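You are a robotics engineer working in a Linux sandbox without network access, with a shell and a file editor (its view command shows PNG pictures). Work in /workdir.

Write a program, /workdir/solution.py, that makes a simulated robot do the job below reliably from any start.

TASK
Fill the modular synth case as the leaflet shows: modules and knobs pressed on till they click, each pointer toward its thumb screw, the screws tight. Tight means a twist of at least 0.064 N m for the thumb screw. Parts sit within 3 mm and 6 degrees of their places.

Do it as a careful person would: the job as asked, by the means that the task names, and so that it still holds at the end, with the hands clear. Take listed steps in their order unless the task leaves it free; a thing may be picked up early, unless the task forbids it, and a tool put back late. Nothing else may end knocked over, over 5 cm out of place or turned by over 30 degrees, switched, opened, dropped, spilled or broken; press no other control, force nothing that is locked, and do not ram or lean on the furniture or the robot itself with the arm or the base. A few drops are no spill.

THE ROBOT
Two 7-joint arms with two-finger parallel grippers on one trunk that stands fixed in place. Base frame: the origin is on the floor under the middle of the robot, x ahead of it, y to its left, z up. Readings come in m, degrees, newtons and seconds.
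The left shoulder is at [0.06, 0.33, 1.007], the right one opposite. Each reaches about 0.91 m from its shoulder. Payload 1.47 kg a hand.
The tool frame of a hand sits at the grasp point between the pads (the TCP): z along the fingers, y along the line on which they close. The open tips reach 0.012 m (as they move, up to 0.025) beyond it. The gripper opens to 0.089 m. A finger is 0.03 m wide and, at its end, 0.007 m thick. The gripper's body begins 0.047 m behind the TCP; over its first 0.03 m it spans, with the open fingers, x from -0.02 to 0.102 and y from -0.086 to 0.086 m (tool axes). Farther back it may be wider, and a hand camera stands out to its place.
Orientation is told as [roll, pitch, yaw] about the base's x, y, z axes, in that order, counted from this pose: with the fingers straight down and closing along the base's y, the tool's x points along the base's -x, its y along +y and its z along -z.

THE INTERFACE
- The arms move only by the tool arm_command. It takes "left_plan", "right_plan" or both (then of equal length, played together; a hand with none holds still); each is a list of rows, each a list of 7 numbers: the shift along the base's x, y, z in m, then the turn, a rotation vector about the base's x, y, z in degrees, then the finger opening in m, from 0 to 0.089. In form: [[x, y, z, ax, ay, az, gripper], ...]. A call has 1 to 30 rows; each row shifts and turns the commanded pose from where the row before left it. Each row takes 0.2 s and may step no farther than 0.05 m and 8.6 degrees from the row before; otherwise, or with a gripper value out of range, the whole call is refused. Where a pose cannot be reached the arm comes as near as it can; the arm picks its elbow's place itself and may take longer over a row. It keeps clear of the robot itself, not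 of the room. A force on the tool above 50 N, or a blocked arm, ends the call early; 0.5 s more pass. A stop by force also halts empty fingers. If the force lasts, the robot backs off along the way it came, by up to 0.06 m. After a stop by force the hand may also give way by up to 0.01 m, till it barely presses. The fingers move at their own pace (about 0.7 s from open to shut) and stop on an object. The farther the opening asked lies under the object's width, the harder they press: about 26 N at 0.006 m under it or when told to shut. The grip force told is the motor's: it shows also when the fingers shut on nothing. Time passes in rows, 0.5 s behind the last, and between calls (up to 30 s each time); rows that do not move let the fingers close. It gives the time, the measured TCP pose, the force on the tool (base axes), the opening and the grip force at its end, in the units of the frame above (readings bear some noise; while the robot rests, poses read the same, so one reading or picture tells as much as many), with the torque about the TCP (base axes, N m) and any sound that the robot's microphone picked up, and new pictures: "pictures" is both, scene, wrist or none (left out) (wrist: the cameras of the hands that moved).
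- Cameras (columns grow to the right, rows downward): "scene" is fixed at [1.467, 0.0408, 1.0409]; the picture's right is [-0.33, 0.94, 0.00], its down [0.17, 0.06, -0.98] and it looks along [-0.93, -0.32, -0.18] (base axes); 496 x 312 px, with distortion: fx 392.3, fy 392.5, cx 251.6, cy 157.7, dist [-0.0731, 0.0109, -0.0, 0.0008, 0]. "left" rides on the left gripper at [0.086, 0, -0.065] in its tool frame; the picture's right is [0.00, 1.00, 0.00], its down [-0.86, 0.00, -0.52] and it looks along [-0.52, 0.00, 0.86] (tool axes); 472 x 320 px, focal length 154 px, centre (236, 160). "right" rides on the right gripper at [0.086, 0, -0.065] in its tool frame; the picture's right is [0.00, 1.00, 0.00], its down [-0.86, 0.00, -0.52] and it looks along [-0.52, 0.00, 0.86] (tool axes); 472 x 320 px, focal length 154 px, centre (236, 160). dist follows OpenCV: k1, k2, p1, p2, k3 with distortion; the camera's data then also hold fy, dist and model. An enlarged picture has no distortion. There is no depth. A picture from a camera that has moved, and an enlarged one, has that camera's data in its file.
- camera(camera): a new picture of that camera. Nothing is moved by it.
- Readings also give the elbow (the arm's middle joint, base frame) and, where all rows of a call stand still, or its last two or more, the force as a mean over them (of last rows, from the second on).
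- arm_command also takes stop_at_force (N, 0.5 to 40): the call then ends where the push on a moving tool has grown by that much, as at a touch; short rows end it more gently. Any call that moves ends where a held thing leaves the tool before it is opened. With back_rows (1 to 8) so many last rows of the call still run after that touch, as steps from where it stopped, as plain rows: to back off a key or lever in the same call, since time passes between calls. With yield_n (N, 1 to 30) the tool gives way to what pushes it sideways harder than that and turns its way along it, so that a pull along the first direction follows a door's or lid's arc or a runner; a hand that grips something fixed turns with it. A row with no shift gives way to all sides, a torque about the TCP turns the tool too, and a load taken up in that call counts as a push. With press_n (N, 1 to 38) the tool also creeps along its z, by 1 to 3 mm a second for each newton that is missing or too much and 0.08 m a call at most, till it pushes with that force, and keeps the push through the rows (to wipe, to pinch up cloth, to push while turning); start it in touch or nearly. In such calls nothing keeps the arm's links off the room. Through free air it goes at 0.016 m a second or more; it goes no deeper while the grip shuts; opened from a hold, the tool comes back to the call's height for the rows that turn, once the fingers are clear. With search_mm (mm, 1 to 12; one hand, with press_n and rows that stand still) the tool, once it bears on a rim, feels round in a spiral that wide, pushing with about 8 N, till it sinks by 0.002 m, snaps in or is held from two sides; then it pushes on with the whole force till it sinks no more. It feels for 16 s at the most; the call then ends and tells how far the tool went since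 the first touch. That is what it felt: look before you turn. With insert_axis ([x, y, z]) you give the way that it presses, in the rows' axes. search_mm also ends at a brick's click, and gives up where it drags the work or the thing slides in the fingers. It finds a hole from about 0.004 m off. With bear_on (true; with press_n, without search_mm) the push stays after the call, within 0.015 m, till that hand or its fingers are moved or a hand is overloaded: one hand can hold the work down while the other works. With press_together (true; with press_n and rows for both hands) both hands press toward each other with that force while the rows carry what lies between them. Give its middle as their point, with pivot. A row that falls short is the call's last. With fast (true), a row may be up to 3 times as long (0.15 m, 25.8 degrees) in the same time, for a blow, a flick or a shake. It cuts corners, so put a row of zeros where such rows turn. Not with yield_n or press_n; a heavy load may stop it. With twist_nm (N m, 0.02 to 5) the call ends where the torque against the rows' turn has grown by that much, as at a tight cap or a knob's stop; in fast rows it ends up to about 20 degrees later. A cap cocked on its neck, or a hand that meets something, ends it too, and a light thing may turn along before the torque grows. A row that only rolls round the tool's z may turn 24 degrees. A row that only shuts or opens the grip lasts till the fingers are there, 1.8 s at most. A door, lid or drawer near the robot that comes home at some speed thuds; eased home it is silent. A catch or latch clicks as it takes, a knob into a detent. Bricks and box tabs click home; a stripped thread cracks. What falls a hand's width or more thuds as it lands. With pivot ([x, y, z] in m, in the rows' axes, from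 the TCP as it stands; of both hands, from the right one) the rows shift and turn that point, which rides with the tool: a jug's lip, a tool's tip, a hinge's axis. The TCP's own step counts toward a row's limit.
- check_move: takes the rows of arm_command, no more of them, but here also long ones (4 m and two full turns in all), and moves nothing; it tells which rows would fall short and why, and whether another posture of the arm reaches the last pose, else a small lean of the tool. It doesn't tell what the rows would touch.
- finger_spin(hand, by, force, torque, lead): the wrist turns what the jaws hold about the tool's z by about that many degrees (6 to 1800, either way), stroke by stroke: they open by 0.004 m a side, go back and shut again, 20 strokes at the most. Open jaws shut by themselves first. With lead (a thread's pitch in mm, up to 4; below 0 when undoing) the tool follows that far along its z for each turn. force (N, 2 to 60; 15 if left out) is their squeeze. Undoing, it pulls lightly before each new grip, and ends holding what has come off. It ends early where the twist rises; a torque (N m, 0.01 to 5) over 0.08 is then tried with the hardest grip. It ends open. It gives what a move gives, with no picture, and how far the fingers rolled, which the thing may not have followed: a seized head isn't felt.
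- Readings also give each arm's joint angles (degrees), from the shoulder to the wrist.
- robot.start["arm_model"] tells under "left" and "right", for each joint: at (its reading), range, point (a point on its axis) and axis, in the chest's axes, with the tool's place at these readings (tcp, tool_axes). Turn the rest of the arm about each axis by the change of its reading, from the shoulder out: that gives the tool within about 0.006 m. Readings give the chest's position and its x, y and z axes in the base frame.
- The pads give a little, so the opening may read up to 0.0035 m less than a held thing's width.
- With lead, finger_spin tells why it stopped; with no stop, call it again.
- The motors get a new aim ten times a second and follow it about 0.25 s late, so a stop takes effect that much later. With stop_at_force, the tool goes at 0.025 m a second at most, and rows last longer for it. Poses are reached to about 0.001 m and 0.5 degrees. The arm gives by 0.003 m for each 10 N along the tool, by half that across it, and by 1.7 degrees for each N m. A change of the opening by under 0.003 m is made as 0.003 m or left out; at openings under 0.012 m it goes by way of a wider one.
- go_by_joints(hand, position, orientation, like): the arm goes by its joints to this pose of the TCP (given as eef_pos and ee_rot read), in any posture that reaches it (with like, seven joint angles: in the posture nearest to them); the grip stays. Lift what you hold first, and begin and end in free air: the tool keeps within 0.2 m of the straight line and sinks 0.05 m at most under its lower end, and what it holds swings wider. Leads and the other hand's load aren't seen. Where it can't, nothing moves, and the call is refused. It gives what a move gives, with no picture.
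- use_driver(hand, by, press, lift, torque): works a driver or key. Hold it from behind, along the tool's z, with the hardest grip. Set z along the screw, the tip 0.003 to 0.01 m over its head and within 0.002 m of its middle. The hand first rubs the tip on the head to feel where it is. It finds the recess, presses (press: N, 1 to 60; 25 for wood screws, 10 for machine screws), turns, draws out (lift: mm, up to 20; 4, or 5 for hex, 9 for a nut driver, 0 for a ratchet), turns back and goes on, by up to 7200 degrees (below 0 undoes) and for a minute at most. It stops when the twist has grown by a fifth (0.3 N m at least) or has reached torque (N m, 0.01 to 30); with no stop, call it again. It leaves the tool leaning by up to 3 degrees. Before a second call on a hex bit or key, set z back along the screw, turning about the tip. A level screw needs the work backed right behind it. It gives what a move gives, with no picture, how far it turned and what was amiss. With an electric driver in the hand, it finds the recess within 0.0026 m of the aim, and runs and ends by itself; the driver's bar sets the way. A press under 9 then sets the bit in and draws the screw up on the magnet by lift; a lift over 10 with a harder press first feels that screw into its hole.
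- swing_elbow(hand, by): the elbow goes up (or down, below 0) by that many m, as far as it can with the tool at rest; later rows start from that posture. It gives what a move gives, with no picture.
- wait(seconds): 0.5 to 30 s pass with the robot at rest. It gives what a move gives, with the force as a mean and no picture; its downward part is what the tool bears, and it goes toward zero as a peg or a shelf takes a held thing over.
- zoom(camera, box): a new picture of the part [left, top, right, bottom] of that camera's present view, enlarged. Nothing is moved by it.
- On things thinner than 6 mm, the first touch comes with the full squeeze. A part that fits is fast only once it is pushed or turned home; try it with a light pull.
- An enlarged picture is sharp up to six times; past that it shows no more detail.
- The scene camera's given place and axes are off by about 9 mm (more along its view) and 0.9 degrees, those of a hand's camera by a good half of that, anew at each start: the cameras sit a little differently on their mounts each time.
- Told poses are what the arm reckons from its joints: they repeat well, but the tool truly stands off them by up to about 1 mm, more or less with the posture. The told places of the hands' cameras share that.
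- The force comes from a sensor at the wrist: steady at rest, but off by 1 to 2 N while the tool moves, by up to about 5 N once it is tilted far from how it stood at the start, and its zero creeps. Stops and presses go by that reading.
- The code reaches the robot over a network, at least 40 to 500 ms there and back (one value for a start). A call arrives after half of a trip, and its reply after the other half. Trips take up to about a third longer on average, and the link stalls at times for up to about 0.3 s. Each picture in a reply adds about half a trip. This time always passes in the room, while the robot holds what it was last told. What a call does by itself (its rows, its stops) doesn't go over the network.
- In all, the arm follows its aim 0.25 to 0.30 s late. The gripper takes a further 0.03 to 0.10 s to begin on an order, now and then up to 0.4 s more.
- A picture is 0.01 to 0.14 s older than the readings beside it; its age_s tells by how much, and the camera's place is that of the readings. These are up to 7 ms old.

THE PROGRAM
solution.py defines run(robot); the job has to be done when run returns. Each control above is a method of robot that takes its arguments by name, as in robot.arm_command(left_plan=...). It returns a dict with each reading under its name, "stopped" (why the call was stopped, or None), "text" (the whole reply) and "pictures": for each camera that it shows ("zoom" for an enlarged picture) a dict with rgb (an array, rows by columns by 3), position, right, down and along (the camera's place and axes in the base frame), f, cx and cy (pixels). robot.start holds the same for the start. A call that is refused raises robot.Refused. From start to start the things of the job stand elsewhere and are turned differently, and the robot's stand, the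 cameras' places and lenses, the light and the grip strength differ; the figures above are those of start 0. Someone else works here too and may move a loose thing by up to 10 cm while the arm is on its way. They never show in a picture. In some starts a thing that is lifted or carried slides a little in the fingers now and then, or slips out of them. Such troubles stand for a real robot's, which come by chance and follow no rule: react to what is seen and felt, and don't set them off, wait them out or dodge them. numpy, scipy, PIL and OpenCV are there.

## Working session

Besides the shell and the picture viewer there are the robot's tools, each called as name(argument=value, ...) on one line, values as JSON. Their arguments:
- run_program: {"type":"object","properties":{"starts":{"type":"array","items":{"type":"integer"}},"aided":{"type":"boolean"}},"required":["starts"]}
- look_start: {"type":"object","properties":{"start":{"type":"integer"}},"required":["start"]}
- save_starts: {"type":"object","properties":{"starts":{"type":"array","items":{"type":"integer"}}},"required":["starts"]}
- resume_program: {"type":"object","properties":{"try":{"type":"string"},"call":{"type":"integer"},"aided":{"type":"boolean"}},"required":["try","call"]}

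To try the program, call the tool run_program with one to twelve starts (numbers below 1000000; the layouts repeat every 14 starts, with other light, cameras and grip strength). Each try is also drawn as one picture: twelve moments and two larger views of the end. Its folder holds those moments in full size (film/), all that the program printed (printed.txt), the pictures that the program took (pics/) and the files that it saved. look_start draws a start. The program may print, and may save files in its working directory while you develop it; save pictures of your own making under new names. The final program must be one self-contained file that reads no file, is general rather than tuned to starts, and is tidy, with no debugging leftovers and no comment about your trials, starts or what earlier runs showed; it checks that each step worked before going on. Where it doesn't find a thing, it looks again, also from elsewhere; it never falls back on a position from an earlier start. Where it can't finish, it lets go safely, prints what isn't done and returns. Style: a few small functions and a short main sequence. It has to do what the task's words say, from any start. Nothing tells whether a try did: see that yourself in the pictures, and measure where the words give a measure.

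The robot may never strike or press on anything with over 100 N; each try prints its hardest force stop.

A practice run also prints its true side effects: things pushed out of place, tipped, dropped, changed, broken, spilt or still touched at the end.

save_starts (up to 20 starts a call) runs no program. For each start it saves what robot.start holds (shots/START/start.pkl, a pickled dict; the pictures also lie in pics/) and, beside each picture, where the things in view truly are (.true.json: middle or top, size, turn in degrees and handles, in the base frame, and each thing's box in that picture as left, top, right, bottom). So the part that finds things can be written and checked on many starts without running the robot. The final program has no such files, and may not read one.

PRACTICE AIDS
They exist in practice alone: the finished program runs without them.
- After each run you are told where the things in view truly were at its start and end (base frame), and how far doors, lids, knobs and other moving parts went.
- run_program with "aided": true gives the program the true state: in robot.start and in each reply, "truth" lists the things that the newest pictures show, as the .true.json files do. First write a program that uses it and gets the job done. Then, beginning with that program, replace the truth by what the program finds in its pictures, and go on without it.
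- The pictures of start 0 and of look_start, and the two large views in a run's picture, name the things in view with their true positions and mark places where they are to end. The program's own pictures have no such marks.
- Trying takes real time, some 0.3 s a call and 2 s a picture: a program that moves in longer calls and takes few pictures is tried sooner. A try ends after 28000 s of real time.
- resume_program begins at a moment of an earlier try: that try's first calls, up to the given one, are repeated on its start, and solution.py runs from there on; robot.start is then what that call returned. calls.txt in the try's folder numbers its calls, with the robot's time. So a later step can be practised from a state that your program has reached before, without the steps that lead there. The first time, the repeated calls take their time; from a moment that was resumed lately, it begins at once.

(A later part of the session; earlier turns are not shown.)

```bash
cd /workdir && cat src/20_vision.py src/25_chart.py src/30_arm.py
```

```text
# ---------------------------------------------------------------- fitting shapes to pictures

class View:
    """A picture of the hand's camera, with the camera's pose and the hand that may hide things in it."""

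    def __init__(self, picture, camera, hand):
        self.rgb = picture['rgb'].astype(np.float32)
        self.f, self.centre = picture['f'], np.array([picture['cx'], picture['cy']]) - .5
        self.camera, self.hand = camera, hand

    def pixels(self, points):
        p = put(inv(self.camera), points)
        return p[..., :2] / np.maximum(p[..., 2:], 1) * self.f + self.centre

    def shows(self, pixels):
        return ((pixels > 2) & (pixels < np.array(self.rgb.shape[1::-1]) - 3)).all(-1)

    def unhidden(self):
        """One at the pixels that the hand does not cover, else zero."""
        rows, columns = self.rgb.shape[:2]
        u, v = np.meshgrid(np.arange(4, columns, 8), np.arange(4, rows, 8))
        rays = put(self.camera, np.stack([u - self.centre[0], v - self.centre[1], 0 * u + self.f], -1).reshape(-1, 3))
        free = ~hidden(rays, self.camera[:3, 3], [self.hand]).reshape(u.shape)
        return cv2.resize(cv2.erode(free.astype(np.float32), np.ones((3, 3))), (columns, rows))

    def sample(self, pixels):
        return cv2.remap(self.rgb, pixels.astype(np.float32), None, cv2.INTER_LINEAR, borderMode=cv2.BORDER_REPLICATE)


def hidden(points, eye, things, beyond=0):
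    """Whether the things cut the lines of sight to the points, or their sequels by that many lengths."""
    cut = np.zeros(len(points), bool)
    for shape, T in things:
        enter, leave = shape.crossings(put(inv(T), points), put(inv(T), eye))
        cut |= (np.maximum(enter, -beyond) < np.minimum(leave, 1)).any(0)
    return cut


def outline(shape, T, eye, others=(), beyond=0):
    """The outline and the marks of a shape, as far as they can be seen from the eye."""
    rays = put(inv(T), eye) - shape.edges[:, 0]
    one, other = np.einsum('nfi,ni->fn', shape.edges[:, 2:], rays / norm(rays, axis=1)[:, None])
    edges = shape.edges[(one * other < 0) & ((one != -other) | (abs(one) > .3))]
    return edges[~hidden(put(T, edges[:, 0]), eye, [(shape, T), *others], beyond)]


def find_edges(view, T, edges, reach, dark):
    """Looks across each edge for the picture's own: gives its normal, its place along that, and its strength."""
    at, ahead, out = (view.pixels(put(T, edges[:, 0] + .1 * v)) for v in (0, edges[:, 1], edges[:, 2] + edges[:, 3]))
    along = (ahead - at) / (norm(ahead - at, axis=1)[:, None] + 1e-9)
    across = along[:, ::-1] * (-1, 1)
    across[((out - at) * across).sum(1) < 0] *= -1
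    step = max(.5, reach / 12)
    offsets = np.arange(-16, 17) * step
    spots = at[:, None] + offsets[:, None] * across[:, None]
    profile = np.mean([view.sample(spots + k * max(1, step) * along[:, None]) for k in range(-2, 3)], 0)
    slope = gaussian_filter1d(profile, max(1, .8 / step), axis=1, order=1)
    strength = np.maximum(slope.mean(2), 0) if dark else norm(slope, axis=2)
    peaks = (strength >= np.roll(strength, 1, 1)) & (strength >= np.roll(strength, -1, 1)) & (abs(offsets) <= reach)
    best = np.argmax(peaks * np.sqrt(strength) * np.exp(-(offsets / reach) ** 2), 1).clip(1, 31)
    a, b, c = (strength[np.arange(len(at)), best + k] for k in (-1, 0, 1))
    offset = offsets[best] + step * np.clip(.5 * (a - c) / np.minimum(a - 2 * b + c, -1e-6), -.5, .5)
    return across, (at * across).sum(1) + offset, peaks.any(1) * np.clip(b / 4, 0, 1)


def align(scene, spread, reaches):
    """Finds the unknowns that put the edges of shapes on those in the pictures, and the share of edges that agree.

    scene(x) lists (view, shape, pose, things that may hide it); spread tells how far each unknown may be from zero."""
    x, prior, share = np.zeros(len(spread)), np.diag(np.array(spread, float) ** -2), 0
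    for reach in reaches:
        found = []
        for (view, shape, T, others), *nudged in zip(scene(x), *(scene(x + d) for d in np.eye(len(x)) * .01)):
            eye, fingers = view.camera[:3, 3], shape is view.hand[0]
            edges = outline(shape, T, eye, others, 3 * fingers)
            edges = edges[view.shows(view.pixels(put(T, edges[:, 0])))]
            if len(edges) > 4:
                width = max(2, reach * view.f / norm(put(T, edges[:, 0].mean(0)) - eye))
                across, target, weight = find_edges(view, T, edges, width, fingers)
                places = np.array([(view.pixels(put(P, edges[:, 0])) * across).sum(1) for P in (T, *(n[2] for n in nudged))])
                found.append(((places[1:] - places[0]).T / .01, places[0] - target, weight, np.full(len(edges), width)))
        if not found:
            return x, 0
        J, miss, weight, width = (np.concatenate(v) for v in zip(*found))
        step = np.zeros(len(x))
        for softness in (.6, .6, .3, .3, .3):
            w = weight / (1 + ((miss + J @ step) / (softness * width)) ** 2) ** 2 / (width / 2) ** 2
            step = np.linalg.solve(J.T @ (J * w[:, None]) + prior, -J.T @ (w * miss) - prior @ x)
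        x += step
        share = np.mean(np.minimum(2 * weight, 1) * (abs(miss + J @ step) < width / 2))
    return x, share


def fit(shape, T, views, others, spread, reaches, axes=np.eye(4)):
    """Refines the pose of a thing in some views; spread is told along and about the axes given."""
    frame = pose(put(T, shape.middle), axes[:3, :3])
    local = inv(frame) @ T
    x, share = align(lambda x: [(v, shape, frame @ twist(x) @ local, [v.hand, *others]) for v in views], spread, reaches)
    return frame @ twist(x) @ local, share


# ---------------------------------------------------------------- searching the table

COLOURS = ('blue', 'red', 'green', 'brown', 'steel', 'grey', 'black')


def colour_shares(shade):
    """How much each pixel looks like each of the colours; shade is the logarithm of its ratio to white."""
    r, g, b = cv2.GaussianBlur(shade, (0, 0), 1).transpose(2, 0, 1)
    dark = -2.5 * (np.maximum(g, np.maximum(r, b)) + .85)
    plain = 1.5 - 6 * np.hypot(r - g, b - g)
    shares = (3 * (b - r - .42), 3 * (r - g - .35), 4 * (g - np.maximum(r, b)), 3 * np.minimum(g - b - .05, r - g + .1),
              plain, np.minimum(plain, 1 - dark), dark)
    return np.clip(np.stack(shares, -1), 0, 1)


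def level_grid(middle, size, cell):
    """Points that cover a level rectangle."""
    x, y = np.meshgrid(*(np.arange(-half, half, cell) for half in size), indexing='ij')
    return np.stack([x, y, 0 * x], -1) + middle


def table_height(views, grid):
    """The height at which the fine patterns of all views lie on each other."""
    def agreement(depth):
        patterns = []
        for view in views:
            pixels = view.pixels(grid - depth * Z)
            shade = np.log(view.sample(pixels).mean(2) + 10)
            fine = cv2.GaussianBlur(shade, (0, 0), .7) - cv2.GaussianBlur(shade, (0, 0), 1)
            patterns.append(np.tanh(300 * fine) * view.shows(pixels))
        return np.mean(np.sum(patterns, 0) ** 2 - np.sum(np.square(patterns), 0))

    rough = max(np.arange(120, 450, 10), key=agreement)
    return grid[0, 0, 2] - max(rough + np.arange(-10, 22, 2), key=agreement)


def top_view(shape, T, cell):
    """What a resting thing shows from above: some samples of its edges, and some spots of each of its colours."""
    random = np.random.default_rng(0)
    edges = shape.edges @ T[:3, :3].T + np.outer((1, 0, 0, 0), T[:3, 3])
    edges = edges[((edges[:, 2, 2] > .02) != (edges[:, 3, 2] > .02)) & (abs(edges[:, 1, 2]) < .9) & (edges[:, 0, 2] < 64)]
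    edges = random.permutation(edges[~hidden(edges[:, 0], 1e5 * Z, [(shape, T)])])[:80]
    corners = put(T, shape.corners)
    floor = random.uniform(corners.min(0), corners.max(0), (900, 3)) * (1, 1, 0)
    enter, leave = shape.crossings(put(inv(T), floor), put(inv(T), floor + Z))
    tops = np.where(enter < leave, leave, -1)
    points, colours = floor + tops.max(0)[:, None] * Z, np.array(shape.colours)[tops.argmax(0)]
    spots = {colour: points[(colours == colour) & (abs(points[:, 2] - 32) < 32)] for colour in COLOURS}
    least = 900 * 6 * cell ** 2 / np.ptp(corners[:, :2], axis=0).prod()
    return edges, {colour: points[:24] for colour, points in spots.items() if len(points) > least}


class Chart:
    """What some views show of edges and colours, laid out on level planes over a grid on the table."""

    def __init__(self, views, grid, white):
        self.grid, self.cell = grid, norm(grid[0, 1] - grid[0, 0])
        self.planes = np.zeros((17, len(COLOURS) + 2, *grid.shape[:2]), np.float32)
        seen = np.zeros_like(self.planes[:, :1])
        for view in views:
            shade = np.log((view.rgb + 8) / (white + 8))
            pictures = cv2.GaussianBlur(shade, (0, 0), .8), colour_shares(shade), view.unhidden()
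            for layer in range(17):
                pixels = view.pixels(grid + 4 * layer * Z).astype(np.float32)
                shade, colours, shown = (cv2.remap(picture, pixels, None, cv2.INTER_LINEAR) for picture in pictures)
                dx, dy = (cv2.Sobel(shade, -1, k, 1 - k) for k in (0, 1))
                edge = np.stack([dx * dx - dy * dy, 2 * dx * dy, dx * dx + dy * dy]).sum(-1)
                shown = cv2.erode(shown, np.ones((3, 3)))
                self.planes[layer] += shown * np.vstack([colours.transpose(2, 0, 1), edge[:2] / (edge[2] + .3)])
                seen[layer] += shown
        self.planes /= seen + .1

    def match(self, shape, rest):
        """For each cell, the best agreement of a thing that rests there, and its yaw."""
        edges, spots = top_view(shape, rest, self.cell)
        size, pad = self.grid.shape[:2], int((shape.radius + 50) / self.cell)
        planes = np.pad(self.planes, ((0, 0), (0, 0), (pad, pad), (pad, pad)))

        def mean(points, channel, weights=1):
            total = np.zeros(size, np.float32)
            cells = np.rint(points / (self.cell, self.cell, 4) + (pad, pad, 0)).astype(int)
            for (i, j, layer), weight in zip(cells, np.broadcast_to(weights, len(cells)) / len(cells)):
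                cv2.scaleAdd(planes[layer, channel, i:i + size[0], j:j + size[1]], weight, total, total)
            return total

        best, yaws = np.zeros(size), np.zeros(size)
        for yaw in np.linspace(0, 360, 2 * int(min(shape.radius, 140) / 2 + 8), endpoint=False):
            spin, double = turn(Z, yaw), np.radians(2 * (heading(edges[:, 1].T) + yaw))
            score = -mean(put(spin, edges[:, 0]), -2, np.cos(double)) - mean(put(spin, edges[:, 0]), -1, np.sin(double))
            for colour, points in spots.items():
                share = mean(put(spin, points), COLOURS.index(colour))
                if shape.radius < 30 and colour == shape.colours[0]:
                    share -= mean(put(spin, circle(*put(rest, shape.middle), shape.radius + 3, 16)), COLOURS.index(colour))
                score *= np.maximum(share + .05, 0) ** (1 / len(spots))
            yaws[score > best] = yaw
            best = np.maximum(best, score)
        return best, yaws


    def candidates(self, name, free, apart):
        """The poses at which a thing matches in the free cells, some way apart, the best first."""
        ways = rests(name)
        scores, yaws = np.swapaxes([self.match(SHAPES[name], rest) for rest in ways], 0, 1)
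        scores *= free
        while scores.max() > .1:
            k, *cell = np.unravel_index(scores.argmax(), scores.shape)
            place = self.grid[(*cell,)]
            yield shift(*place) @ turn(Z, yaws[(k, *cell)]) @ ways[k]
            scores[:, norm(self.grid - place, axis=2) < apart] = 0


def white_of(views):
    sample = np.vstack([view.rgb[::4, ::4].reshape(-1, 3) for view in views])
    return np.median(sample[sample.min(1) >= np.percentile(sample.min(1), 98)], 0)


# ---------------------------------------------------------------- the arm

class Linkage:
    """Forward and inverse kinematics of the right arm, for many postures at once."""

    def __init__(self, start):
        model = start['arm_model']['right']
        chest = pose(np.multiply(start['chest position'], 1000), np.transpose(start['chest axes']))
        self.at = np.array(model['at'])
        self.points = put(chest, np.multiply(model['point'], 1000))
        self.axes = np.array(model['axis']) @ chest[:3, :3].T
        self.axes /= norm(self.axes, axis=1)[:, None]
        self.tool = chest @ pose(np.multiply(model['tcp'], 1000), np.transpose(model['tool_axes']))
        self.low, self.high = (np.array(model['range']) + (15, -15)).T
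        self.low[3] = 36
        self.shoulder = self.points[0]

    def forward(self, q):
        """The tool's poses, and the joints' places and axes."""
        T, points, axes = np.tile(np.eye(4), (len(q), 1, 1)), [], []
        for point, axis, angle in zip(self.points, self.axes, (q - self.at).T):
            points.append(T[:, :3, :3] @ point + T[:, :3, 3])
            axes.append(T[:, :3, :3] @ axis)
            T[:, :3, :3] = T[:, :3, :3] @ Rotation.from_rotvec(angle[:, None] * axis, degrees=True).as_matrix()
            T[:, :3, 3] = points[-1] - T[:, :3, :3] @ point
        return T @ self.tool, np.stack(points, 1), np.stack(axes, 1)

    def solve(self, goals, q=None):
        """Postures for the tool poses, near q or else with the elbow up, and whether they reach them."""
        rounds = 30 if q is None else 12
        q = self.guess(goals) if q is None else np.array(np.broadcast_to(q, (len(goals), 7)))
        for left in range(rounds, -1, -1):
            T, points, axes = self.forward(q)
            error = gap(T, goals) * (1, 1, 1, 4, 4, 4)
            if not left:
                return q, norm(error, axis=1) < .5
            J = np.concatenate([np.cross(axes, T[:, None, :3, 3] - points) * np.pi / 180, 4 * axes], 2)
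            push = (J @ error[..., None])[..., 0]
            J[((q <= self.low) & (push < 0)) | ((q >= self.high) & (push > 0))] = 0
            relax = -q * (0, 0, .15, 0, .03, 0, 0) * (left > 12)
            rest = error[..., None] - J.transpose(0, 2, 1) @ relax[..., None]
            step = relax + (J @ np.linalg.solve(J.transpose(0, 2, 1) @ J + .03 * np.eye(6), rest))[..., 0]
            q = np.clip(q + step / np.maximum(1, abs(step).max(1, keepdims=True) / 15), self.low, self.high)

    def guess(self, goals):
        """Rough postures, from the place of the wrist."""
        wrist = goals[:, :3, 3] - 247 * goals[:, :3, 2] - self.shoulder
        azimuth, distance = heading(wrist.T), norm(wrist, axis=1)
        bend = 2 * np.degrees(np.arccos(np.clip((distance + 76 * goals[:, 2, 2]) / 649, .3, .98)))
        q = np.zeros((len(goals), 7))
        q[:, 0], q[:, 3] = azimuth, bend + 23
        q[:, 1] = 80 - np.degrees(np.arcsin(wrist[:, 2] / distance)) - .55 * bend
        q[:, 5] = 180 - q[:, 1] - q[:, 3]
        T, _, axes = self.forward(q)
        forearm, hinge = axes[:, 4], axes[:, 5]
        side, ahead = ((goals[:, :3, 2] * v).sum(1) for v in (hinge, np.cross(hinge, forearm)))
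        sign = np.where(ahead < -abs(side) - .05, -1, 1)
        q[:, 4] = np.degrees(np.arctan2(sign * side, sign * ahead + .2))
        q[:, 5] = sign * np.degrees(np.arccos(np.clip((goals[:, :3, 2] * forearm).sum(1), -1, 1)))
        T, _, axes = self.forward(q)
        q[:, 6] = (gap(T, goals)[:, 3:] * axes[:, 6]).sum(1)
        return np.clip(q, self.low, self.high)
```

```bash
cd /workdir && cat src/35_hand.py src/40_plan.py
```

```text
class Arm:
    """The right arm: its readings, its plain moves, its camera and what it knows of the things around it."""

    def __init__(self, robot):
        self.robot, self.linkage = robot, Linkage(robot.start)
        self.read(robot.start)
        self.lens = lens = robot.start['pictures']['right']
        axes = Rotation.from_matrix(np.transpose([lens['right'], lens['down'], lens['along']])).as_matrix()
        self.mount = inv(self.tool) @ pose(np.multiply(lens['position'], 1000), axes)
        self.asked = WIDEST
        self.places, self.bases, self.misses = {}, {}, []
        self.held = self.grasp = self.white = self.grid = self.bench = None

    def read(self, reply):
        axes = Rotation.from_euler('xyz', reply['right_ee_rot'], degrees=True).as_matrix() * (-1, 1, -1)
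        self.tool = pose(np.multiply(reply['right_eef_pos'], 1000), axes)
        self.opening = reply['right_gripper_width'] * 1000
        self.joints = np.array(reply['right_joint angles'])
        return reply

    def do(self, control, **arguments):
        return self.read(getattr(self.robot, control)(**arguments))

    def follow(self, *path, pace=45, rest=0, **options):
        """Goes straight from pose to pose, and gives the last reply."""
        rows = []
        for A, B in zip((self.tool, *path), path):
            d = gap(A, B)
            n = int(max(norm(d[:3]) / pace, norm(d[3:]) / min(8, pace))) + 1
            rows += [[*d[:3] / n / 1000, *d[3:] / n, self.asked / 1000]] * n
        rows += [[0] * 6 + [self.asked / 1000]] * rest
        for i in range(0, len(rows), 30):
            reply = self.do('arm_command', right_plan=np.array(rows[i:i + 30]).tolist(), **options)
            if reply['stopped']:
                break
        return reply

    def grip(self, opening):
        self.asked = opening
        self.follow(rest=1)

    def view(self, point, radius):
        """A picture that is enlarged to a ball round the point."""
        p = put(inv(self.tool @ self.mount), point)
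        size, f = np.array(self.lens['rgb'].shape[1::-1]), self.lens['f']
        half = size / 2 * np.clip(2 * f * radius * norm(p) / p[2] ** 2 / size[1], 1 / 6, 1)
        middle = np.clip(p[:2] / p[2] * f + (self.lens['cx'], self.lens['cy']), half, size - half)
        picture = self.robot.zoom(camera='right', box=[*(middle - half).tolist(), *(middle + half).tolist()])
        return View(picture['pictures']['zoom'], self.tool @ self.mount, (hand_shape(round(self.opening, 1)), self.tool))

    def things(self, *but):
        return [(SHAPES[name], T) for name, T in self.places.items() if name not in (self.held, *but)]

    def riders(self, name):
        """The things that sit on a thing, and those that sit on them."""
        return [rider for child, base in self.bases.items() if base == name for rider in (child, *self.riders(child))]

    def note(self, name, T):
        """Records the new place of a thing and of its riders."""
        for rider in self.riders(name):
            self.places[rider] = T @ inv(self.places[name]) @ self.places[rider]
        self.places[name] = T

    def outline(self, opening, load):
        """The frames and half sizes of the boxes round the hand and its load, and their corners, in the tool's axes."""
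        parts = [(hand_shape(round(opening)), np.eye(4)), (WRIST, np.eye(4)), *([load] if load else [])]
        return [np.vstack(v) for v in zip(*((T @ shape.frames, shape.halves, put(T, shape.corners)) for shape, T in parts))]

    def load(self):
        return self.held and (SHAPES[self.held], inv(self.grasp))

    def raised(self, tools, height=CRUISE):
        """The tool poses, lifted till the hand and its load pass over everything on the table."""
        tools = np.array(tools)
        lowest = (tools[:, 2, :3] @ self.outline(self.asked, self.load())[2].T).min(1)
        tools[:, 2, 3] = np.maximum(tools[:, 2, 3], self.places['table'][2, 3] + height - lowest)
        return tools

    def room(self, tools, q, opening, things, load=None):
        """The least gap between the things and the arm, at each tool pose with its posture."""
        frames, halves, _ = self.outline(opening, load)
        _, joints, axes = self.linkage.forward(q)
        links = np.tile(np.eye(4), (len(q), 3, 1, 1))
        elbow, wrist = joints[:, 3] - 75 * axes[:, 3], joints[:, 5] + tools[:, :3, 3] - _[:, :3, 3]
        links[..., :3, 3] = np.stack([elbow, (elbow + wrist) / 2, wrist], 1)
        frames = np.concatenate([tools[:, None] @ frames, links], 1)
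        return separation(frames, np.vstack([halves, np.full((3, 3), 52)]), things).min(1)

    def rate(self, tools, opening, things):
        """The room at each tool pose, far below zero where it or the way down to it is out of reach, and the postures."""
        room = np.full(len(tools), -99.)
        if not len(tools):
            return room, np.zeros((0, 7))
        high = self.raised(tools)
        high[:, 2, 3] = np.maximum(high[:, 2, 3], tools[:, 2, 3] + 90)
        q, good = self.linkage.solve(tools)
        if good.any():
            above, reached = self.linkage.solve(high[good], q[good])
            gaps = np.minimum(self.room(tools[good], q[good], opening, things), self.room(high[good], above, opening, things))
            room[good] = np.where(reached, gaps, -99)
        return room, q

    def move(self, *path, **options):
        stopped = self.follow(*path, **options)['stopped']
        if stopped:
            raise Trouble(f'a move was {stopped}')

    def settle(self, goal, pace=45):
        for _ in range(3):
            self.move(goal, pace=pace, rest=2)
            if near(self.tool, goal, .7, .5):
                return
        if not near(self.tool, goal, 2.5, 1.5):
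            raise Trouble('the hand did not get to its place')

    def rise(self):
        high = self.raised([self.tool])[0]
        if not near(self.tool, high, 3, 1):
            self.move(high)

    def travel(self, goal):
        """Rises, and swings the short way of the joints, or round by the middle, till the tool is at or over the goal."""
        self.rise()
        goal = self.raised([goal])
        (end,), _ = self.linkage.solve(goal)
        t = np.linspace(0, 1, int(abs(end - self.joints).max() / 8) + 4)[:, None]
        detour = np.r_[MIDDLE_POSTURE - (self.joints + end)[:6] / 2, 0]
        for share in (0, .4, .8, 1.2):
            q = self.joints + t * (end - self.joints) + share * 4 * t * (1 - t) * detour
            path = self.raised(self.linkage.forward(q)[0])
            room = self.room(path, q, self.opening, self.things(), self.load())
            if room.min() > min(12, room[0] - 2, room[-1] - 2):
                break
        else:
            raise Trouble('there is no free way')
        self.move(*path[1:-1], goal[0], rest=2)
        if not near(self.tool, goal[0], 5, 3):
            raise Trouble('the hand did not get to its place')


# ---------------------------------------------------------------- choosing grasps

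def faces(name):
    """Where the pads may take a thing: a frame with y across them, half sizes along its x and z, and the width."""
    if name in BAYS:
        handle = shift(0, -20, 42)
        return [(handle, 13, 10, 12), (handle @ turn(Z, 90), 6, 10, 26), (shift(0, 12, 16) @ turn(X, 90), 17, 20, 32)]
    return [(shift(z=8.5), 1, 8.5, 20)] if name in KNOBS else [(shift(z=6.5), 1, 5.5, 16)]


def face_grasps(name, face, half_x, half_z, width):
    """For each slant of the fingers, the grasps that cover most of a face and keep off the thing and what it rests on."""
    spots = np.array(list(product(np.linspace(-half_x, half_x, 9), [0], np.linspace(-half_z, half_z, 12), [1])))
    hand, tip, floors = hand_shape(width + GAPE), finger_tip(width), np.array([np.eye(4), *rests(name)])[:, 2]
    offsets = np.array([shift(x, 0, z - tip) for x, z in product(range(-20, 21), range(-4, 19))])
    ends = np.c_[hand.corners, np.ones(len(hand.corners))][hand.corners[:, 2] > 10]
    for slant in range(-140, 141, 5 if name in BAYS else 10):
        tools = face @ turn(Y, slant) @ DOWN @ offsets
        x, _, z, _ = (inv(tools) @ face @ spots.T).transpose(1, 0, 2)
        cover = ((abs(x) < 13.5) & (z < tip - 2)).mean(1)
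        cover *= separation(tools[:, None] @ hand.frames[:6], hand.halves[:6], [(SHAPES[name], np.eye(4))]).min(1) > 2.5
        worth = cover - .002 * np.hypot(x.mean(1), z.mean(1) - tip + 9)
        clear = (floors @ tools @ ends.T).min(2) > 2.4
        for k in {np.argmax(worth * a * b) for a in clear.T for b in clear.T}:
            if cover[k] > .3:
                yield tools[k], cover[k]


@cache
def grasps(name):
    """The tool's poses in the frame of a thing, with the width and the cover of each."""
    spins = [turn(Z, angle) for angle in range(0, 1 if name in BAYS else 180, 15)]
    found = [(spin @ tool @ turn(Z, flip), face[3], cover)
             for face in faces(name) for tool, cover in face_grasps(name, *face) for spin in spins for flip in (0, 180)]
    return [np.array(column) for column in zip(*found)]


def strain(arm, name, places, things, usable=True):
    """How awkward each grasp is with the thing at each of the places; infinite where it cannot be used."""
    tools, widths, covers = grasps(name)
    tools = np.array(places)[:, None] @ tools
    tilt = np.degrees(np.arccos(-tools[..., 2, 2].clip(-1, 1)))
    cost = np.full(tilt.shape, np.inf)
    for width in set(widths):
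        tried = usable & (widths == width) & (tilt < 86) & (abs(tools[..., 2, 1]) < .2)
        room, q = arm.rate(tools[tried], width + GAPE, things)
        cramp = (abs(q[:, [2, 4, 6]] / (100, 100, 150)) ** 2).sum(1) + (40 / q[:, 3]) ** 4 + np.exp(-abs(q[:, 5]) / 12)
        cost[tried] = np.where(room > 1.2, 3 / room.clip(1, 12) + cramp, np.inf)
    return cost + (tilt / 45) ** 2 + 1 / covers


def free_spot(arm, name, shunned=()):
    """The roomiest place that is handy to the arm and lies among the things, so on the table."""
    grid = level_grid(arm.grid.mean((0, 1)), (330, 440), 15).reshape(-1, 3)
    grid = grid[(grid[:, :2] @ arm.bench[:, :2].T + arm.bench[:, 2]).max(1) < -.6 * SHAPES[name].radius]
    frames = np.array([shift(*point + 30 * Z) for point in grid])
    room = separation(frames, np.array([1, 1, 25]), [*arm.things(name, 'table'), *shunned])
    distance = norm((grid - arm.linkage.shoulder)[:, :2], axis=1)
    return shift(*grid[np.argmax(np.minimum(room - SHAPES[name].radius, 60) - .3 * abs(distance - 540))])


def stages(arm, name):
    """Where a thing may be put down to take it anew: (what it rests on, its pose on that)."""
    spot = inv(arm.places['table']) @ free_spot(arm, name)
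    seats = [('table', spot, rest) for rest in rests(name)]
    if name in SCREWS:
        seats += [('block', shift(x, 0, 17), np.eye(4)) for x in (-36, 0, 36)]
    return [(base, T @ turn(Z, yaw) @ rest) for base, T, rest in seats for yaw in range(0, 360, 30)]


def plan(arm, name, goals):
    """The grasp and the seat for the next carry toward one of the goals; gives whether that seat is a goal."""
    def costs(seats, usable=True):
        return strain(arm, name, [arm.places[base] @ T for base, T in seats], arm.things(name), usable)

    taking = strain(arm, name, [arm.places[name]], arm.things(name))[0]
    seats, onward, staging = goals, costs(goals), None
    for _ in range(4):
        seat, grasp = np.unravel_index(np.argmin(taking + onward), onward.shape)
        if np.isfinite(taking[grasp] + onward[seat, grasp]):
            return grasp, seats[seat], seats is goals
        if staging is None:
            seats = stages(arm, name)
            staging = costs(seats)
        onward = staging + (staging + onward.min(0)).min(1, keepdims=True)
    raise Trouble(f'no grasp takes the {name} there')


GAPE = 9
```

```bash
cd /workdir && cat src/45_look.py src/50_skills.py src/60_main.py dev/trace.py dev/show.py dev/data.py
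```

```text
# ---------------------------------------------------------------- looking

SURVEY = ((21, 480, 10, (-30, 12)), (3, 480, 10, (-30, 12)), (3, 660, 35, (15,)), (21, 660, 35, (15,)), (39, 660, 35, (15,)),
          (39, 480, 10, (-20, 12)))
LOOSE = ('case', *BAYS, 'block', *KNOBS, *SCREWS)
ON_LEVEL = (3, 3, .5, .3, .3, 5)
SLIDES = ((0, 0, 0), (0, 3, 0), (3, 0, 0), (-3, 0, 0), (0, 0, 7), (0, 0, -7))


def survey(arm):
    """Pictures of the whole workplace, taken from above everything that stands there."""
    views = []
    for azimuth, radius, tilt, aims in SURVEY:
        arm.travel(shift(*arm.linkage.shoulder) @ turn(Z, azimuth) @ shift(radius, 0, 55) @ lean(0, tilt))
        views += [arm.view((arm.tool @ arm.mount)[:3, 3] + put(turn(Z, azimuth), (aim, 0, -100)), 43) for aim in aims]
    return views


def finger_views(arm):
    """Pictures of the open and of the nearly shut fingers."""
    arm.travel(shift(*arm.linkage.shoulder) @ turn(Z, 45) @ shift(700, 0, -40) @ lean(20, 45))
    arm.grip(WIDEST)
    views = [arm.view(put(arm.tool, (0, y, 4)), 19) for y in (-44, 44)]
    arm.grip(20)
    arm.follow(rest=2)
    views.append(arm.view(put(arm.tool, (0, 0, 19)), 21))
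    arm.grip(WIDEST)
    return views


def calibrate(arm, fingers, views, names=()):
    """Corrects the camera's place on the hand, by the fingers and by some things in the views; gives how much higher those are."""
    def scene(x):
        things = [(SHAPES[name], arm.places[name] @ twist(np.r_[u, v, x[6], 0, 0, yaw])) for name, (u, v, yaw) in zip(names, x[7:].reshape(-1, 3))]
        sights = [(view, *view.hand, []) for view in fingers] + [(view, *thing, [view.hand]) for view in views for thing in things]
        return [(view, shape, view.camera @ inv(view.camera @ twist(x[:6])) @ T, others) for view, shape, T, others in sights]

    reaches = (4, 3, 2, 1.5, 1, .6, .4) if names else (12, 8, 8, 4, 4, 2, 2, 1, 1, .5, .5, .3)
    x, share = align(scene, [5, 5, 5, .4, .4, .4] + [3] * (1 + 3 * len(names)), reaches)
    if share < .35:
        raise Trouble('the camera could not be calibrated')
    arm.mount = arm.mount @ twist(x[:6])
    for view in (*fingers, *views):
        view.camera = view.camera @ twist(x[:6])
    return x[6]


def open_cells(arm, name, grid):
    """The cells in which the middle of a thing may lie: within reach, and clear of the other things."""
    covered = hidden(grid.reshape(-1, 3) + 3 * Z, 1e5 * Z, arm.things(name, *arm.riders(name))).reshape(grid.shape[:2])
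    margin = 1 + 2 * int(6 / norm(grid[0, 1] - grid[0, 0]))
    return (cv2.dilate(covered.astype(np.uint8), np.ones((margin, margin))) == 0) & (norm((grid - arm.linkage.shoulder)[..., :2], axis=2) < 900)


def best_fit(arm, name, starts, views, spread=ON_LEVEL, axes=np.eye(4)):
    """The pose that fits best, of those reached from the starts, and the share of its edges that agree."""
    reaches = (2, 1.5, 1, .6) if SHAPES[name].radius < 30 else (4, 3, 2, 1, .6)
    others = arm.things(name, 'table', 'wall') + [(SHAPES[n], arm.tool @ inv(arm.grasp)) for n in {arm.held} - {None, name}]
    return max((fit(SHAPES[name], T, views, others, spread, reaches, axes) for T in starts), key=lambda found: found[1], default=(None, 0))


def take_stock(arm, views, names):
    """Finds things that rest on the table, roughly; passes over the spots where a close look did not bear them out."""
    chart = Chart(views, arm.grid, arm.white)
    before = {name: arm.places.pop(name, None) for name in names}
    for name in names:
        free = open_cells(arm, name, arm.grid)
        for shape, spot in arm.misses:
            free &= (shape is not SHAPES[name]) | (norm((arm.grid - spot)[..., :2], axis=2) > 15)
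        T = next(chart.candidates(name, free, 0), None)
        if T is not None and name == 'case':
            T, _ = best_fit(arm, name, [T, T @ turn(Z, 180)], views)
        if before[name] is not None:
            arm.places[name] = before[name]
        if T is not None:
            arm.note(name, T)


def close_view(arm, name, side=0):
    """Goes to where the camera looks down on a thing, from some side, and takes a picture of it."""
    shape = SHAPES[name]
    middle = put(arm.places[name], shape.middle)
    azimuth, back = heading(middle - arm.linkage.shoulder), shift(-40, 0, -110 - shape.radius / 3)
    tools = arm.raised([shift(*middle) @ lean(azimuth + a, tilt, side) @ back for tilt in (15, 0, 30, 45, 60) for a in (0, -45)])
    q, good = arm.linkage.solve(tools)
    good &= arm.room(tools, q, arm.opening, arm.things()) > 15
    if not good.any():
        raise Trouble(f'the camera cannot get over the {name}')
    arm.travel(tools[good][0])
    return arm.view(middle, shape.radius + 20)


def recognise(arm, name, view):
    """Whether a close view shows a thing near its recorded place, which is then corrected."""
    shape, T = SHAPES[name], arm.places[name]
    if name in arm.bases:
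        return refit(arm, name, view, (1, 1, 3, 1, 1, 3))
    middle = np.r_[put(T, shape.middle)[:2], arm.grid[0, 0, 2]]
    grid = level_grid(middle, [shape.radius + 25] * 2, 1 if shape.radius < 30 else 2)
    free = open_cells(arm, name, grid) & (norm(grid - middle, axis=2) < 30)
    starts = list(islice(Chart([view], grid, arm.white).candidates(name, free, shape.radius / 12), 5))
    if name in ('case', 'block'):
        starts = [start @ turn(Z, flip) for start in starts[:1] for flip in (0, 180)]
    if name == 'block':
        starts = [start for start in starts if start[:3, 0] @ T[:3, 0] > 0]
    T, share = best_fit(arm, name, starts, [view])
    if share > .55:
        arm.note(name, T)
    return share > .55


def refit(arm, name, view, spread=ON_LEVEL):
    """Whether a view shows a thing at its recorded place, which is then corrected."""
    T, share = best_fit(arm, name, [arm.places[name]], [view], spread)
    if share > .55:
        arm.note(name, T)
    return share > .55


def locate(arm, name):
    """Measures the place of a thing; looks from another side and searches the table again where it is not found."""
    for attempt in range(4):
        if name in arm.places:
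            if any(recognise(arm, name, close_view(arm, name, side)) for side in (0, 60)):
                return
            arm.misses += [(SHAPES[name], put(arm.places[name], SHAPES[name].middle))] * (attempt > 0)
        arm.bases.pop(name, None)
        take_stock(arm, survey(arm), [n for n in LOOSE if n not in arm.bases])
    raise Trouble(f'the {name} was not found')


def check_hold(arm):
    """Measures how the held thing sits in the fingers."""
    shape, T = SHAPES[arm.held], arm.tool @ inv(arm.grasp)
    view = arm.view(put(T, shape.middle), shape.radius + 8)
    pads = arm.tool @ shift(z=18)
    starts = [pads @ shift(x, 0, z) @ turn(Y, a) @ inv(pads) @ T for x, z, a in SLIDES]
    T, share = best_fit(arm, arm.held, starts, [view], (3, .3, 3, 1.5, 8, 3), arm.tool)
    if share < .5:
        raise Trouble(f'the {arm.held} does not sit well in the fingers')
    arm.grasp = inv(T) @ arm.tool


# ---------------------------------------------------------------- handling

def lower(arm, goal, force=6):
    """Goes gently to a pose, and gives how far short of it a touch stopped the hand."""
    touched = arm.follow(goal, pace=5, rest=2, stop_at_force=force)['stopped']
    return norm(gap(arm.tool, goal)[:3]) if touched else 0


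def pick(arm, name, grasp):
    """Takes hold of a thing, after a last look at it from just above."""
    tool, width, _ = (column[grasp] for column in grasps(name))
    arm.travel(arm.places[name] @ tool)
    arm.grip(width + GAPE)
    arm.settle(shift(z=35) @ arm.places[name] @ tool, 20)
    before = arm.places[name]
    view = arm.view(put(before, SHAPES[name].middle), SHAPES[name].radius + 10)
    if not refit(arm, name, view, (1.5, 1.5, .5, .3, .3, 2)):
        raise Trouble(f'the {name} is no longer where it was')
    if lower(arm, arm.places[name] @ tool) > 2:
        raise Trouble(f'the hand met something on its way to the {name}')
    arm.grip(0)
    if not -4.5 < arm.opening - width < 2:
        raise Trouble(f'the fingers did not get the {name}')
    arm.held, arm.grasp = name, inv(arm.places[name]) @ arm.tool


def release(arm, base):
    """Lets go of the held thing where it is, and rises."""
    name, arm.held = arm.held, None
    arm.note(name, arm.tool @ inv(arm.grasp))
    arm.bases.pop(name, None)
    if base != 'table':
        arm.bases[name] = base
    arm.grip(arm.opening + GAPE)
    arm.follow(shift(z=25) @ arm.tool, pace=10)
    arm.rise()


def hover(arm, base, seat):
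    """Brings the held thing over its seat, looks at both, and gives the tool's pose for having it in the seat."""
    above = shift(z=48 if arm.held in BAYS else 24)
    arm.travel(arm.places[base] @ seat @ arm.grasp)
    check_hold(arm)
    arm.settle(above @ arm.places[base] @ seat @ arm.grasp, 20)
    if base != 'table':
        view = arm.view(put(arm.places[base], SHAPES[base].middle), SHAPES[base].radius)
        if not refit(arm, base, view):
            raise Trouble(f'the {base} is no longer where it was')
        check_hold(arm)
    goal = arm.places[base] @ seat @ arm.grasp
    arm.settle(above @ goal, 10)
    return goal


def set_down(arm, base, seat):
    """Puts the held thing on the table or into the block."""
    goal = hover(arm, base, seat)
    if lower(arm, shift(z=-1 if base == 'table' else 0) @ goal, 4) > 4:
        raise Trouble(f'the {arm.held} did not get down on the {base}')
    name = arm.held
    release(arm, base)
    arm.note(name, arm.places[base] @ seat)


def deliver(arm, name, goals):
    """Takes a thing, setting it down and taking it anew as needed, till it hangs over a goal; gives the tool's pose there."""
    for _ in range(5):
        locate(arm, name)
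        grasp, (base, seat), last = plan(arm, name, goals)
        pick(arm, name, grasp)
        arm.move(shift(z=15) @ arm.tool, pace=5)
        if last:
            return hover(arm, base, seat)
        set_down(arm, base, seat)
    raise Trouble(f'the {name} was taken anew too often')


def press(arm, force, search):
    """Pushes the held thing straight down, feeling for its hole; tells whether it clicked."""
    reply = arm.follow(rest=2, press_n=force, search_mm=search, insert_axis=[0, 0, -1])
    return bool(reply.get('heard'))


def mount(arm, name):
    locate(arm, 'case')
    goal = deliver(arm, name, [('case', shift(BAYS[name], 0, 8))])
    lower(arm, shift(z=12) @ goal, 4)
    clicked = press(arm, 22, 4)
    release(arm, 'case')
    locate(arm, name)
    print(name, clicked, gap(arm.places['case'] @ shift(BAYS[name], 0, 8), arm.places[name]).round(1))


# ---------------------------------------------------------------- the job

def get_ready(arm):
    """Parks the left hand, calibrates the camera, and finds the table and what stands on it."""
    shoulder = arm.linkage.shoulder
    step = (np.array([.35, .45, 1.1]) - arm.robot.start['left_eef_pos']) / 16
    arm.robot.arm_command(left_plan=[[*step.tolist(), 0, 0, 0, WIDEST / 1000]] * 16)
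    arm.places['table'] = shift(z=shoulder[2] - 80)
    arm.follow(pose(put(shift(*shoulder) @ turn(Z, 21), (480, 0, 55)), arm.tool[:3, :3]))
    fingers, views = finger_views(arm), survey(arm)
    calibrate(arm, fingers, views)
    arm.white, arm.grid = white_of(views), level_grid(shoulder + (620, 170, 0), (330, 440), 2.5)
    arm.grid[..., 2] = arm.places['table'][2, 3] = table_height(views, arm.grid)
    take_stock(arm, views, ('leaflet', *LOOSE))
    arm.places['wall'] = shift(*arm.places['leaflet'][:3, 3]) @ turn(Z, 90 * round(heading(arm.places['leaflet'][:, 0]) / 90))
    arm.grid[..., 2] = arm.places['table'][2, 3] = arm.places['case'][2, 3] + calibrate(arm, fingers, views, ('case', 'block'))
    arm.bench = ConvexHull(np.vstack([put(arm.places[name], SHAPES[name].corners) for name in LOOSE if name in arm.places])[:, :2]).equations


def run(robot):
    arm = Arm(robot)
    get_ready(arm)
    for name in BAYS:
        mount(arm, name)


# ---- development tracing
import time as _time, traceback as _tb, pickle as _pickle
np.set_printoptions(precision=1, suppress=True, linewidth=220)
_S = dict(n=0, calls=0, clock=0, log=[], ims=[])
def _say(*a): _S['log'].append(f"[{_S['calls']} t{_S['clock']:.0f}] " + ' '.join(str(v) for v in a))
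class _Robot:
    def __init__(s, r): s._r = r; s.start = r.start; s.Refused = r.Refused
    def __getattr__(s, k):
        f = getattr(s._r, k)
        def g(**a):
            _S['calls'] += 1
            r = f(**a); _S['clock'] = r.get('clock', _S['clock'])
            opts = {n: v for n, v in a.items() if 'plan' not in n}
            if k != 'zoom' and (r.get('stopped') or r.get('heard') or k != 'arm_command' or 'press_n' in a):
                _say('  *', k, opts, '| stop:', r.get('stopped'), '| heard:', r.get('heard'), 'F', r.get('right_contact_force'), 'T', r.get('right_torque'), 'p', r.get('right_eef_pos'), 'w', r.get('right_gripper_width'), 'q', r.get('right_joint angles'),
                     {n: v for n, v in r.items() if not n.startswith(('left', 'right', 'chest')) and n not in ('text', 'pictures', 'clock', 'stopped', 'heard', 'truth')})
            return r
        return g
def _wrap(name):
    f = globals()[name]
    def g(arm, *a, **k):
        _say(name, *[v if isinstance(v, (str, int, float, np.integer)) else '' for v in a], 'q', arm.joints.round())
        try: return f(arm, *a, **k)
        except Trouble as e:
            if not hasattr(e, 'told'): _say('!! TROUBLE', e); e.told = 1; _S.setdefault('troubles', []).append(f"[{_S['calls']}] {e}")
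            raise
    globals()[name] = g
for _n in ('survey', 'locate', 'set_down', 'release', 'mount', 'fasten', 'fit_knob', 'bring_case', 'rake', 'recover'):
    if _n in globals(): _wrap(_n)
_best_fit = best_fit
def best_fit(arm, name, starts, views, *a, **k):
    T, share = _best_fit(arm, name, starts, views, *a, **k)
    ref = arm.tool @ inv(arm.grasp) if name == arm.held else arm.places.get(name)
    _S['n'] += 1
    if T is None: _say('  fit', _S['n'], name, 'no candidate')
    else: _say('  fit', _S['n'], name, 'held' * (name == arm.held), f'{share:.2f}', put(T, SHAPES[name].middle), 'd', '' if ref is None else gap(ref @ shift(*SHAPES[name].middle), T @ shift(*SHAPES[name].middle)))
    if len(views) == 1:
        v = views[0]; im = np.ascontiguousarray(v.rgb.astype(np.uint8))
        if T is not None:
            for u, w in v.pixels(put(T, outline(SHAPES[name], T, v.camera[:3, 3], [v.hand])[:, 0])):
                if abs(u) < 3000 and abs(w) < 3000: cv2.circle(im, (int(u * 8), int(w * 8)), 7, (255, 0, 255), -1, cv2.LINE_AA, 3)
        cv2.putText(im, f"{_S['n']} {name} {share:.2f}", (4, 16), 0, .55, (255, 255, 0), 2)
        _S['ims'].append(dict(n=_S['n'], name=name, jpg=cv2.imencode('.jpg', im[..., ::-1])[1], raw=cv2.imencode('.jpg', v.rgb.astype(np.uint8)[..., ::-1], [1, 95])[1], f=v.f, centre=v.centre, camera=v.camera, tool=arm.tool, opening=arm.opening,
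                              T=T, starts=list(starts), args=a, places=dict(arm.places), held=arm.held, grasp=arm.grasp, white=arm.white, share=share))
    return T, share
_plan = plan
def plan(arm, name, goals, *a, **k):
    t = _time.time()
    r = g, (base, seat), last = _plan(arm, name, goals, *a, **k)
    G, w, c = [v[g] for v in grasps(name)]; A = arm.places[name] @ G; B = arm.places[base] @ seat @ G
    tl = lambda T: round(np.degrees(np.arccos(np.clip(-T[2, 2], -1, 1))))
    _say('plan', name, f'w{w:.0f} c{c:.2f} t{tl(A)}@{heading(A[:3,2]):.0f} > t{tl(B)}@{heading(B[:3,2]):.0f}', base, B[:3, 3], last, f'{_time.time() - t:.1f}s')
    return r
_run = run
def run(robot):
    try: _run(_Robot(robot))
    except Exception as e:
        _say(_tb.format_exc()); print('EXC', repr(e)[:200])
    print('troubles:', _S.get('troubles'), 'clock', _S['clock'], 'calls', _S['calls'])
    open('trace.txt', 'w').write('\n'.join(_S['log']) + '\n')
    _pickle.dump(_S['ims'], open('ims.pkl', 'wb'))
import sys,pickle,cv2,glob,numpy as np
sys.path.insert(0,'/workdir/dev')
from viz import tile
ims=[]
args=sys.argv[1:]
run=None
for a in args:
    if a.startswith('r'):
        run=pickle.load(open(glob.glob(f'/workdir/runs/{int(a[1:]):03d}_*/ims.pkl')[0],'rb')) if '_' not in a else pickle.load(open(f'/workdir/runs/{int(a[1:].split("_")[0]):03d}_start{a.split("_")[1]}/ims.pkl','rb'))
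    else:
        lo,hi=(map(int,a.split(':')) if ':' in a else (int(a),int(a)))
        ims+=[cv2.imdecode(i['jpg'],1) for i in run if lo<=i['n']<=hi]
cv2.imwrite('/workdir/pics/a.png',tile(ims[:20],min(4,len(ims))))
from lib import *
def truths(s):
    seen={}
    for c in ['scene','left','right']:
        for t in json.load(open(f'/workdir/shots/{s}/pics/000_{c}.true.json'))['things']:
            seen[(t['name'],tuple(t['centre']))]=t
    return list(seen.values())
def places_of(tr):
    P={'table':shift(z=730)};k=0
    for t in tr:
        c=np.array(t['centre'])*1000;n=t['name'];yaw=t['yaw']
        if 'leaflet' in n:
            L=shift(*c[:2],730)@turn(Z,yaw)@shift(y=-97);P['leaflet']=L@turn(X,56);P['wall']=shift(*L[:3,3])@turn(Z,180)
        elif 'case' in n: P['case']=shift(*c[:2],730)@turn(Z,yaw)
        elif n.endswith('module'):
            if t['tilt']<10: P[n.split()[0]]=shift(*c[:2],730)@turn(Z,yaw)
            else: P[n.split()[0]]=shift(*c)@turn(Z,yaw)@turn(Y,-t['tilt'])@shift(z=-26)
        elif 'knob' in n: P[n]=shift(*c[:2],730)@turn(Z,yaw)
        elif n=='thumb screw':
            k+=1;P[f'screw {k}']=shift(*c)@turn(Z,yaw)@turn(Y,90)@shift(z=-2.5)
        elif n=='screw block': P['block']=shift(*c[:2],730)@turn(Z,yaw)
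    return P
def load(s):
    f=glob.glob(f'/workdir/runs/01[23]_start{s}/log.pkl')[0]
    return pickle.load(open(f,'rb'))
def plan_image(P,extra=()):
    im=np.full((620,760,3),255,np.uint8)
    def px(p): return np.c_[240-p[:,1],980-p[:,0]].round().astype(np.int32)
    col={'case':(90,60,30),'oscillator':(0,0,255),'noise':(0,160,0),'filter':(255,0,0),'blue knob':(0,0,255),'red knob':(255,0,0),'block':(200,150,50),'leaflet':(150,150,150)}
    for r in (600,700,800): cv2.circle(im,(570,920),r,(220,220,220),1)
    cv2.line(im,(0,575),(760,575),(0,0,0),1)
    for n,T in P.items():
        if n in('table','wall'): continue
        S=SHAPES[n]
        for F,h in zip(S.frames,S.halves):
            c=put(T@F,np.array(list(product(*zip(-h,h)))))
            cv2.polylines(im,[cv2.convexHull(px(c))],True,col.get(n,(0,0,0)),1,cv2.LINE_AA)
        if n in BAYS: cv2.circle(im,tuple(px(put(T,[(0,56,32)]))[0].tolist()),3,(0,0,0),-1)
        if n=='case':
            for x in BAYS.values(): cv2.circle(im,tuple(px(put(T,[(x,56,32)]))[0].tolist()),3,(0,0,0),-1)
    return im
def cal(D):
    L=[l for l in D['log'] if l['tag']=='fing'];M=L[0]['mount']
    views=[View(l,M,(hand_shape(l['opening']),np.eye(4))) for l in L]
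    x,share=align(lambda x:[(v,v.hand[0],M@inv(M@twist(x)),[]) for v in views],[5]*3+[.3]*3,(12,8,8,4,4,2,2,1,1,.5,.5,.3,.3))
    return M@twist(x)
def views_of(D,M,tag):
    return [View(l,l['tool']@M,(hand_shape(round(l['opening'],1)),l['tool'])) for l in D['log'] if l['tag']==tag or l['tag'][0]==tag]
class FakeRobot:
    def __init__(s,n): s.start=pickle.load(open(f'/workdir/shots/{n}/start.pkl','rb'))
def fake(n):
    arm=Arm(FakeRobot(n));arm.places=places_of(truths(n));arm.grid=level_grid((680,-160,730),(330,440),2.5)
    arm.bench=ConvexHull(np.vstack([put(T,SHAPES[k].corners)[:,:2] for k,T in arm.places.items() if k not in('wall','table','leaflet')])).equations
    return arm
def describe(arm,name,g,seat):
    G,w,c=[v[g] for v in grasps(name)];A=arm.places[name]@G;B=arm.places[seat[0]]@seat[1]@G
    tl=lambda T:round(np.degrees(np.arccos(np.clip(-T[2,2],-1,1))))
    return f'w{w:.0f} c{c:.1f} t{tl(A)}>{tl(B)}@{heading(B[:3,2]):.0f} {seat[0]}'
```

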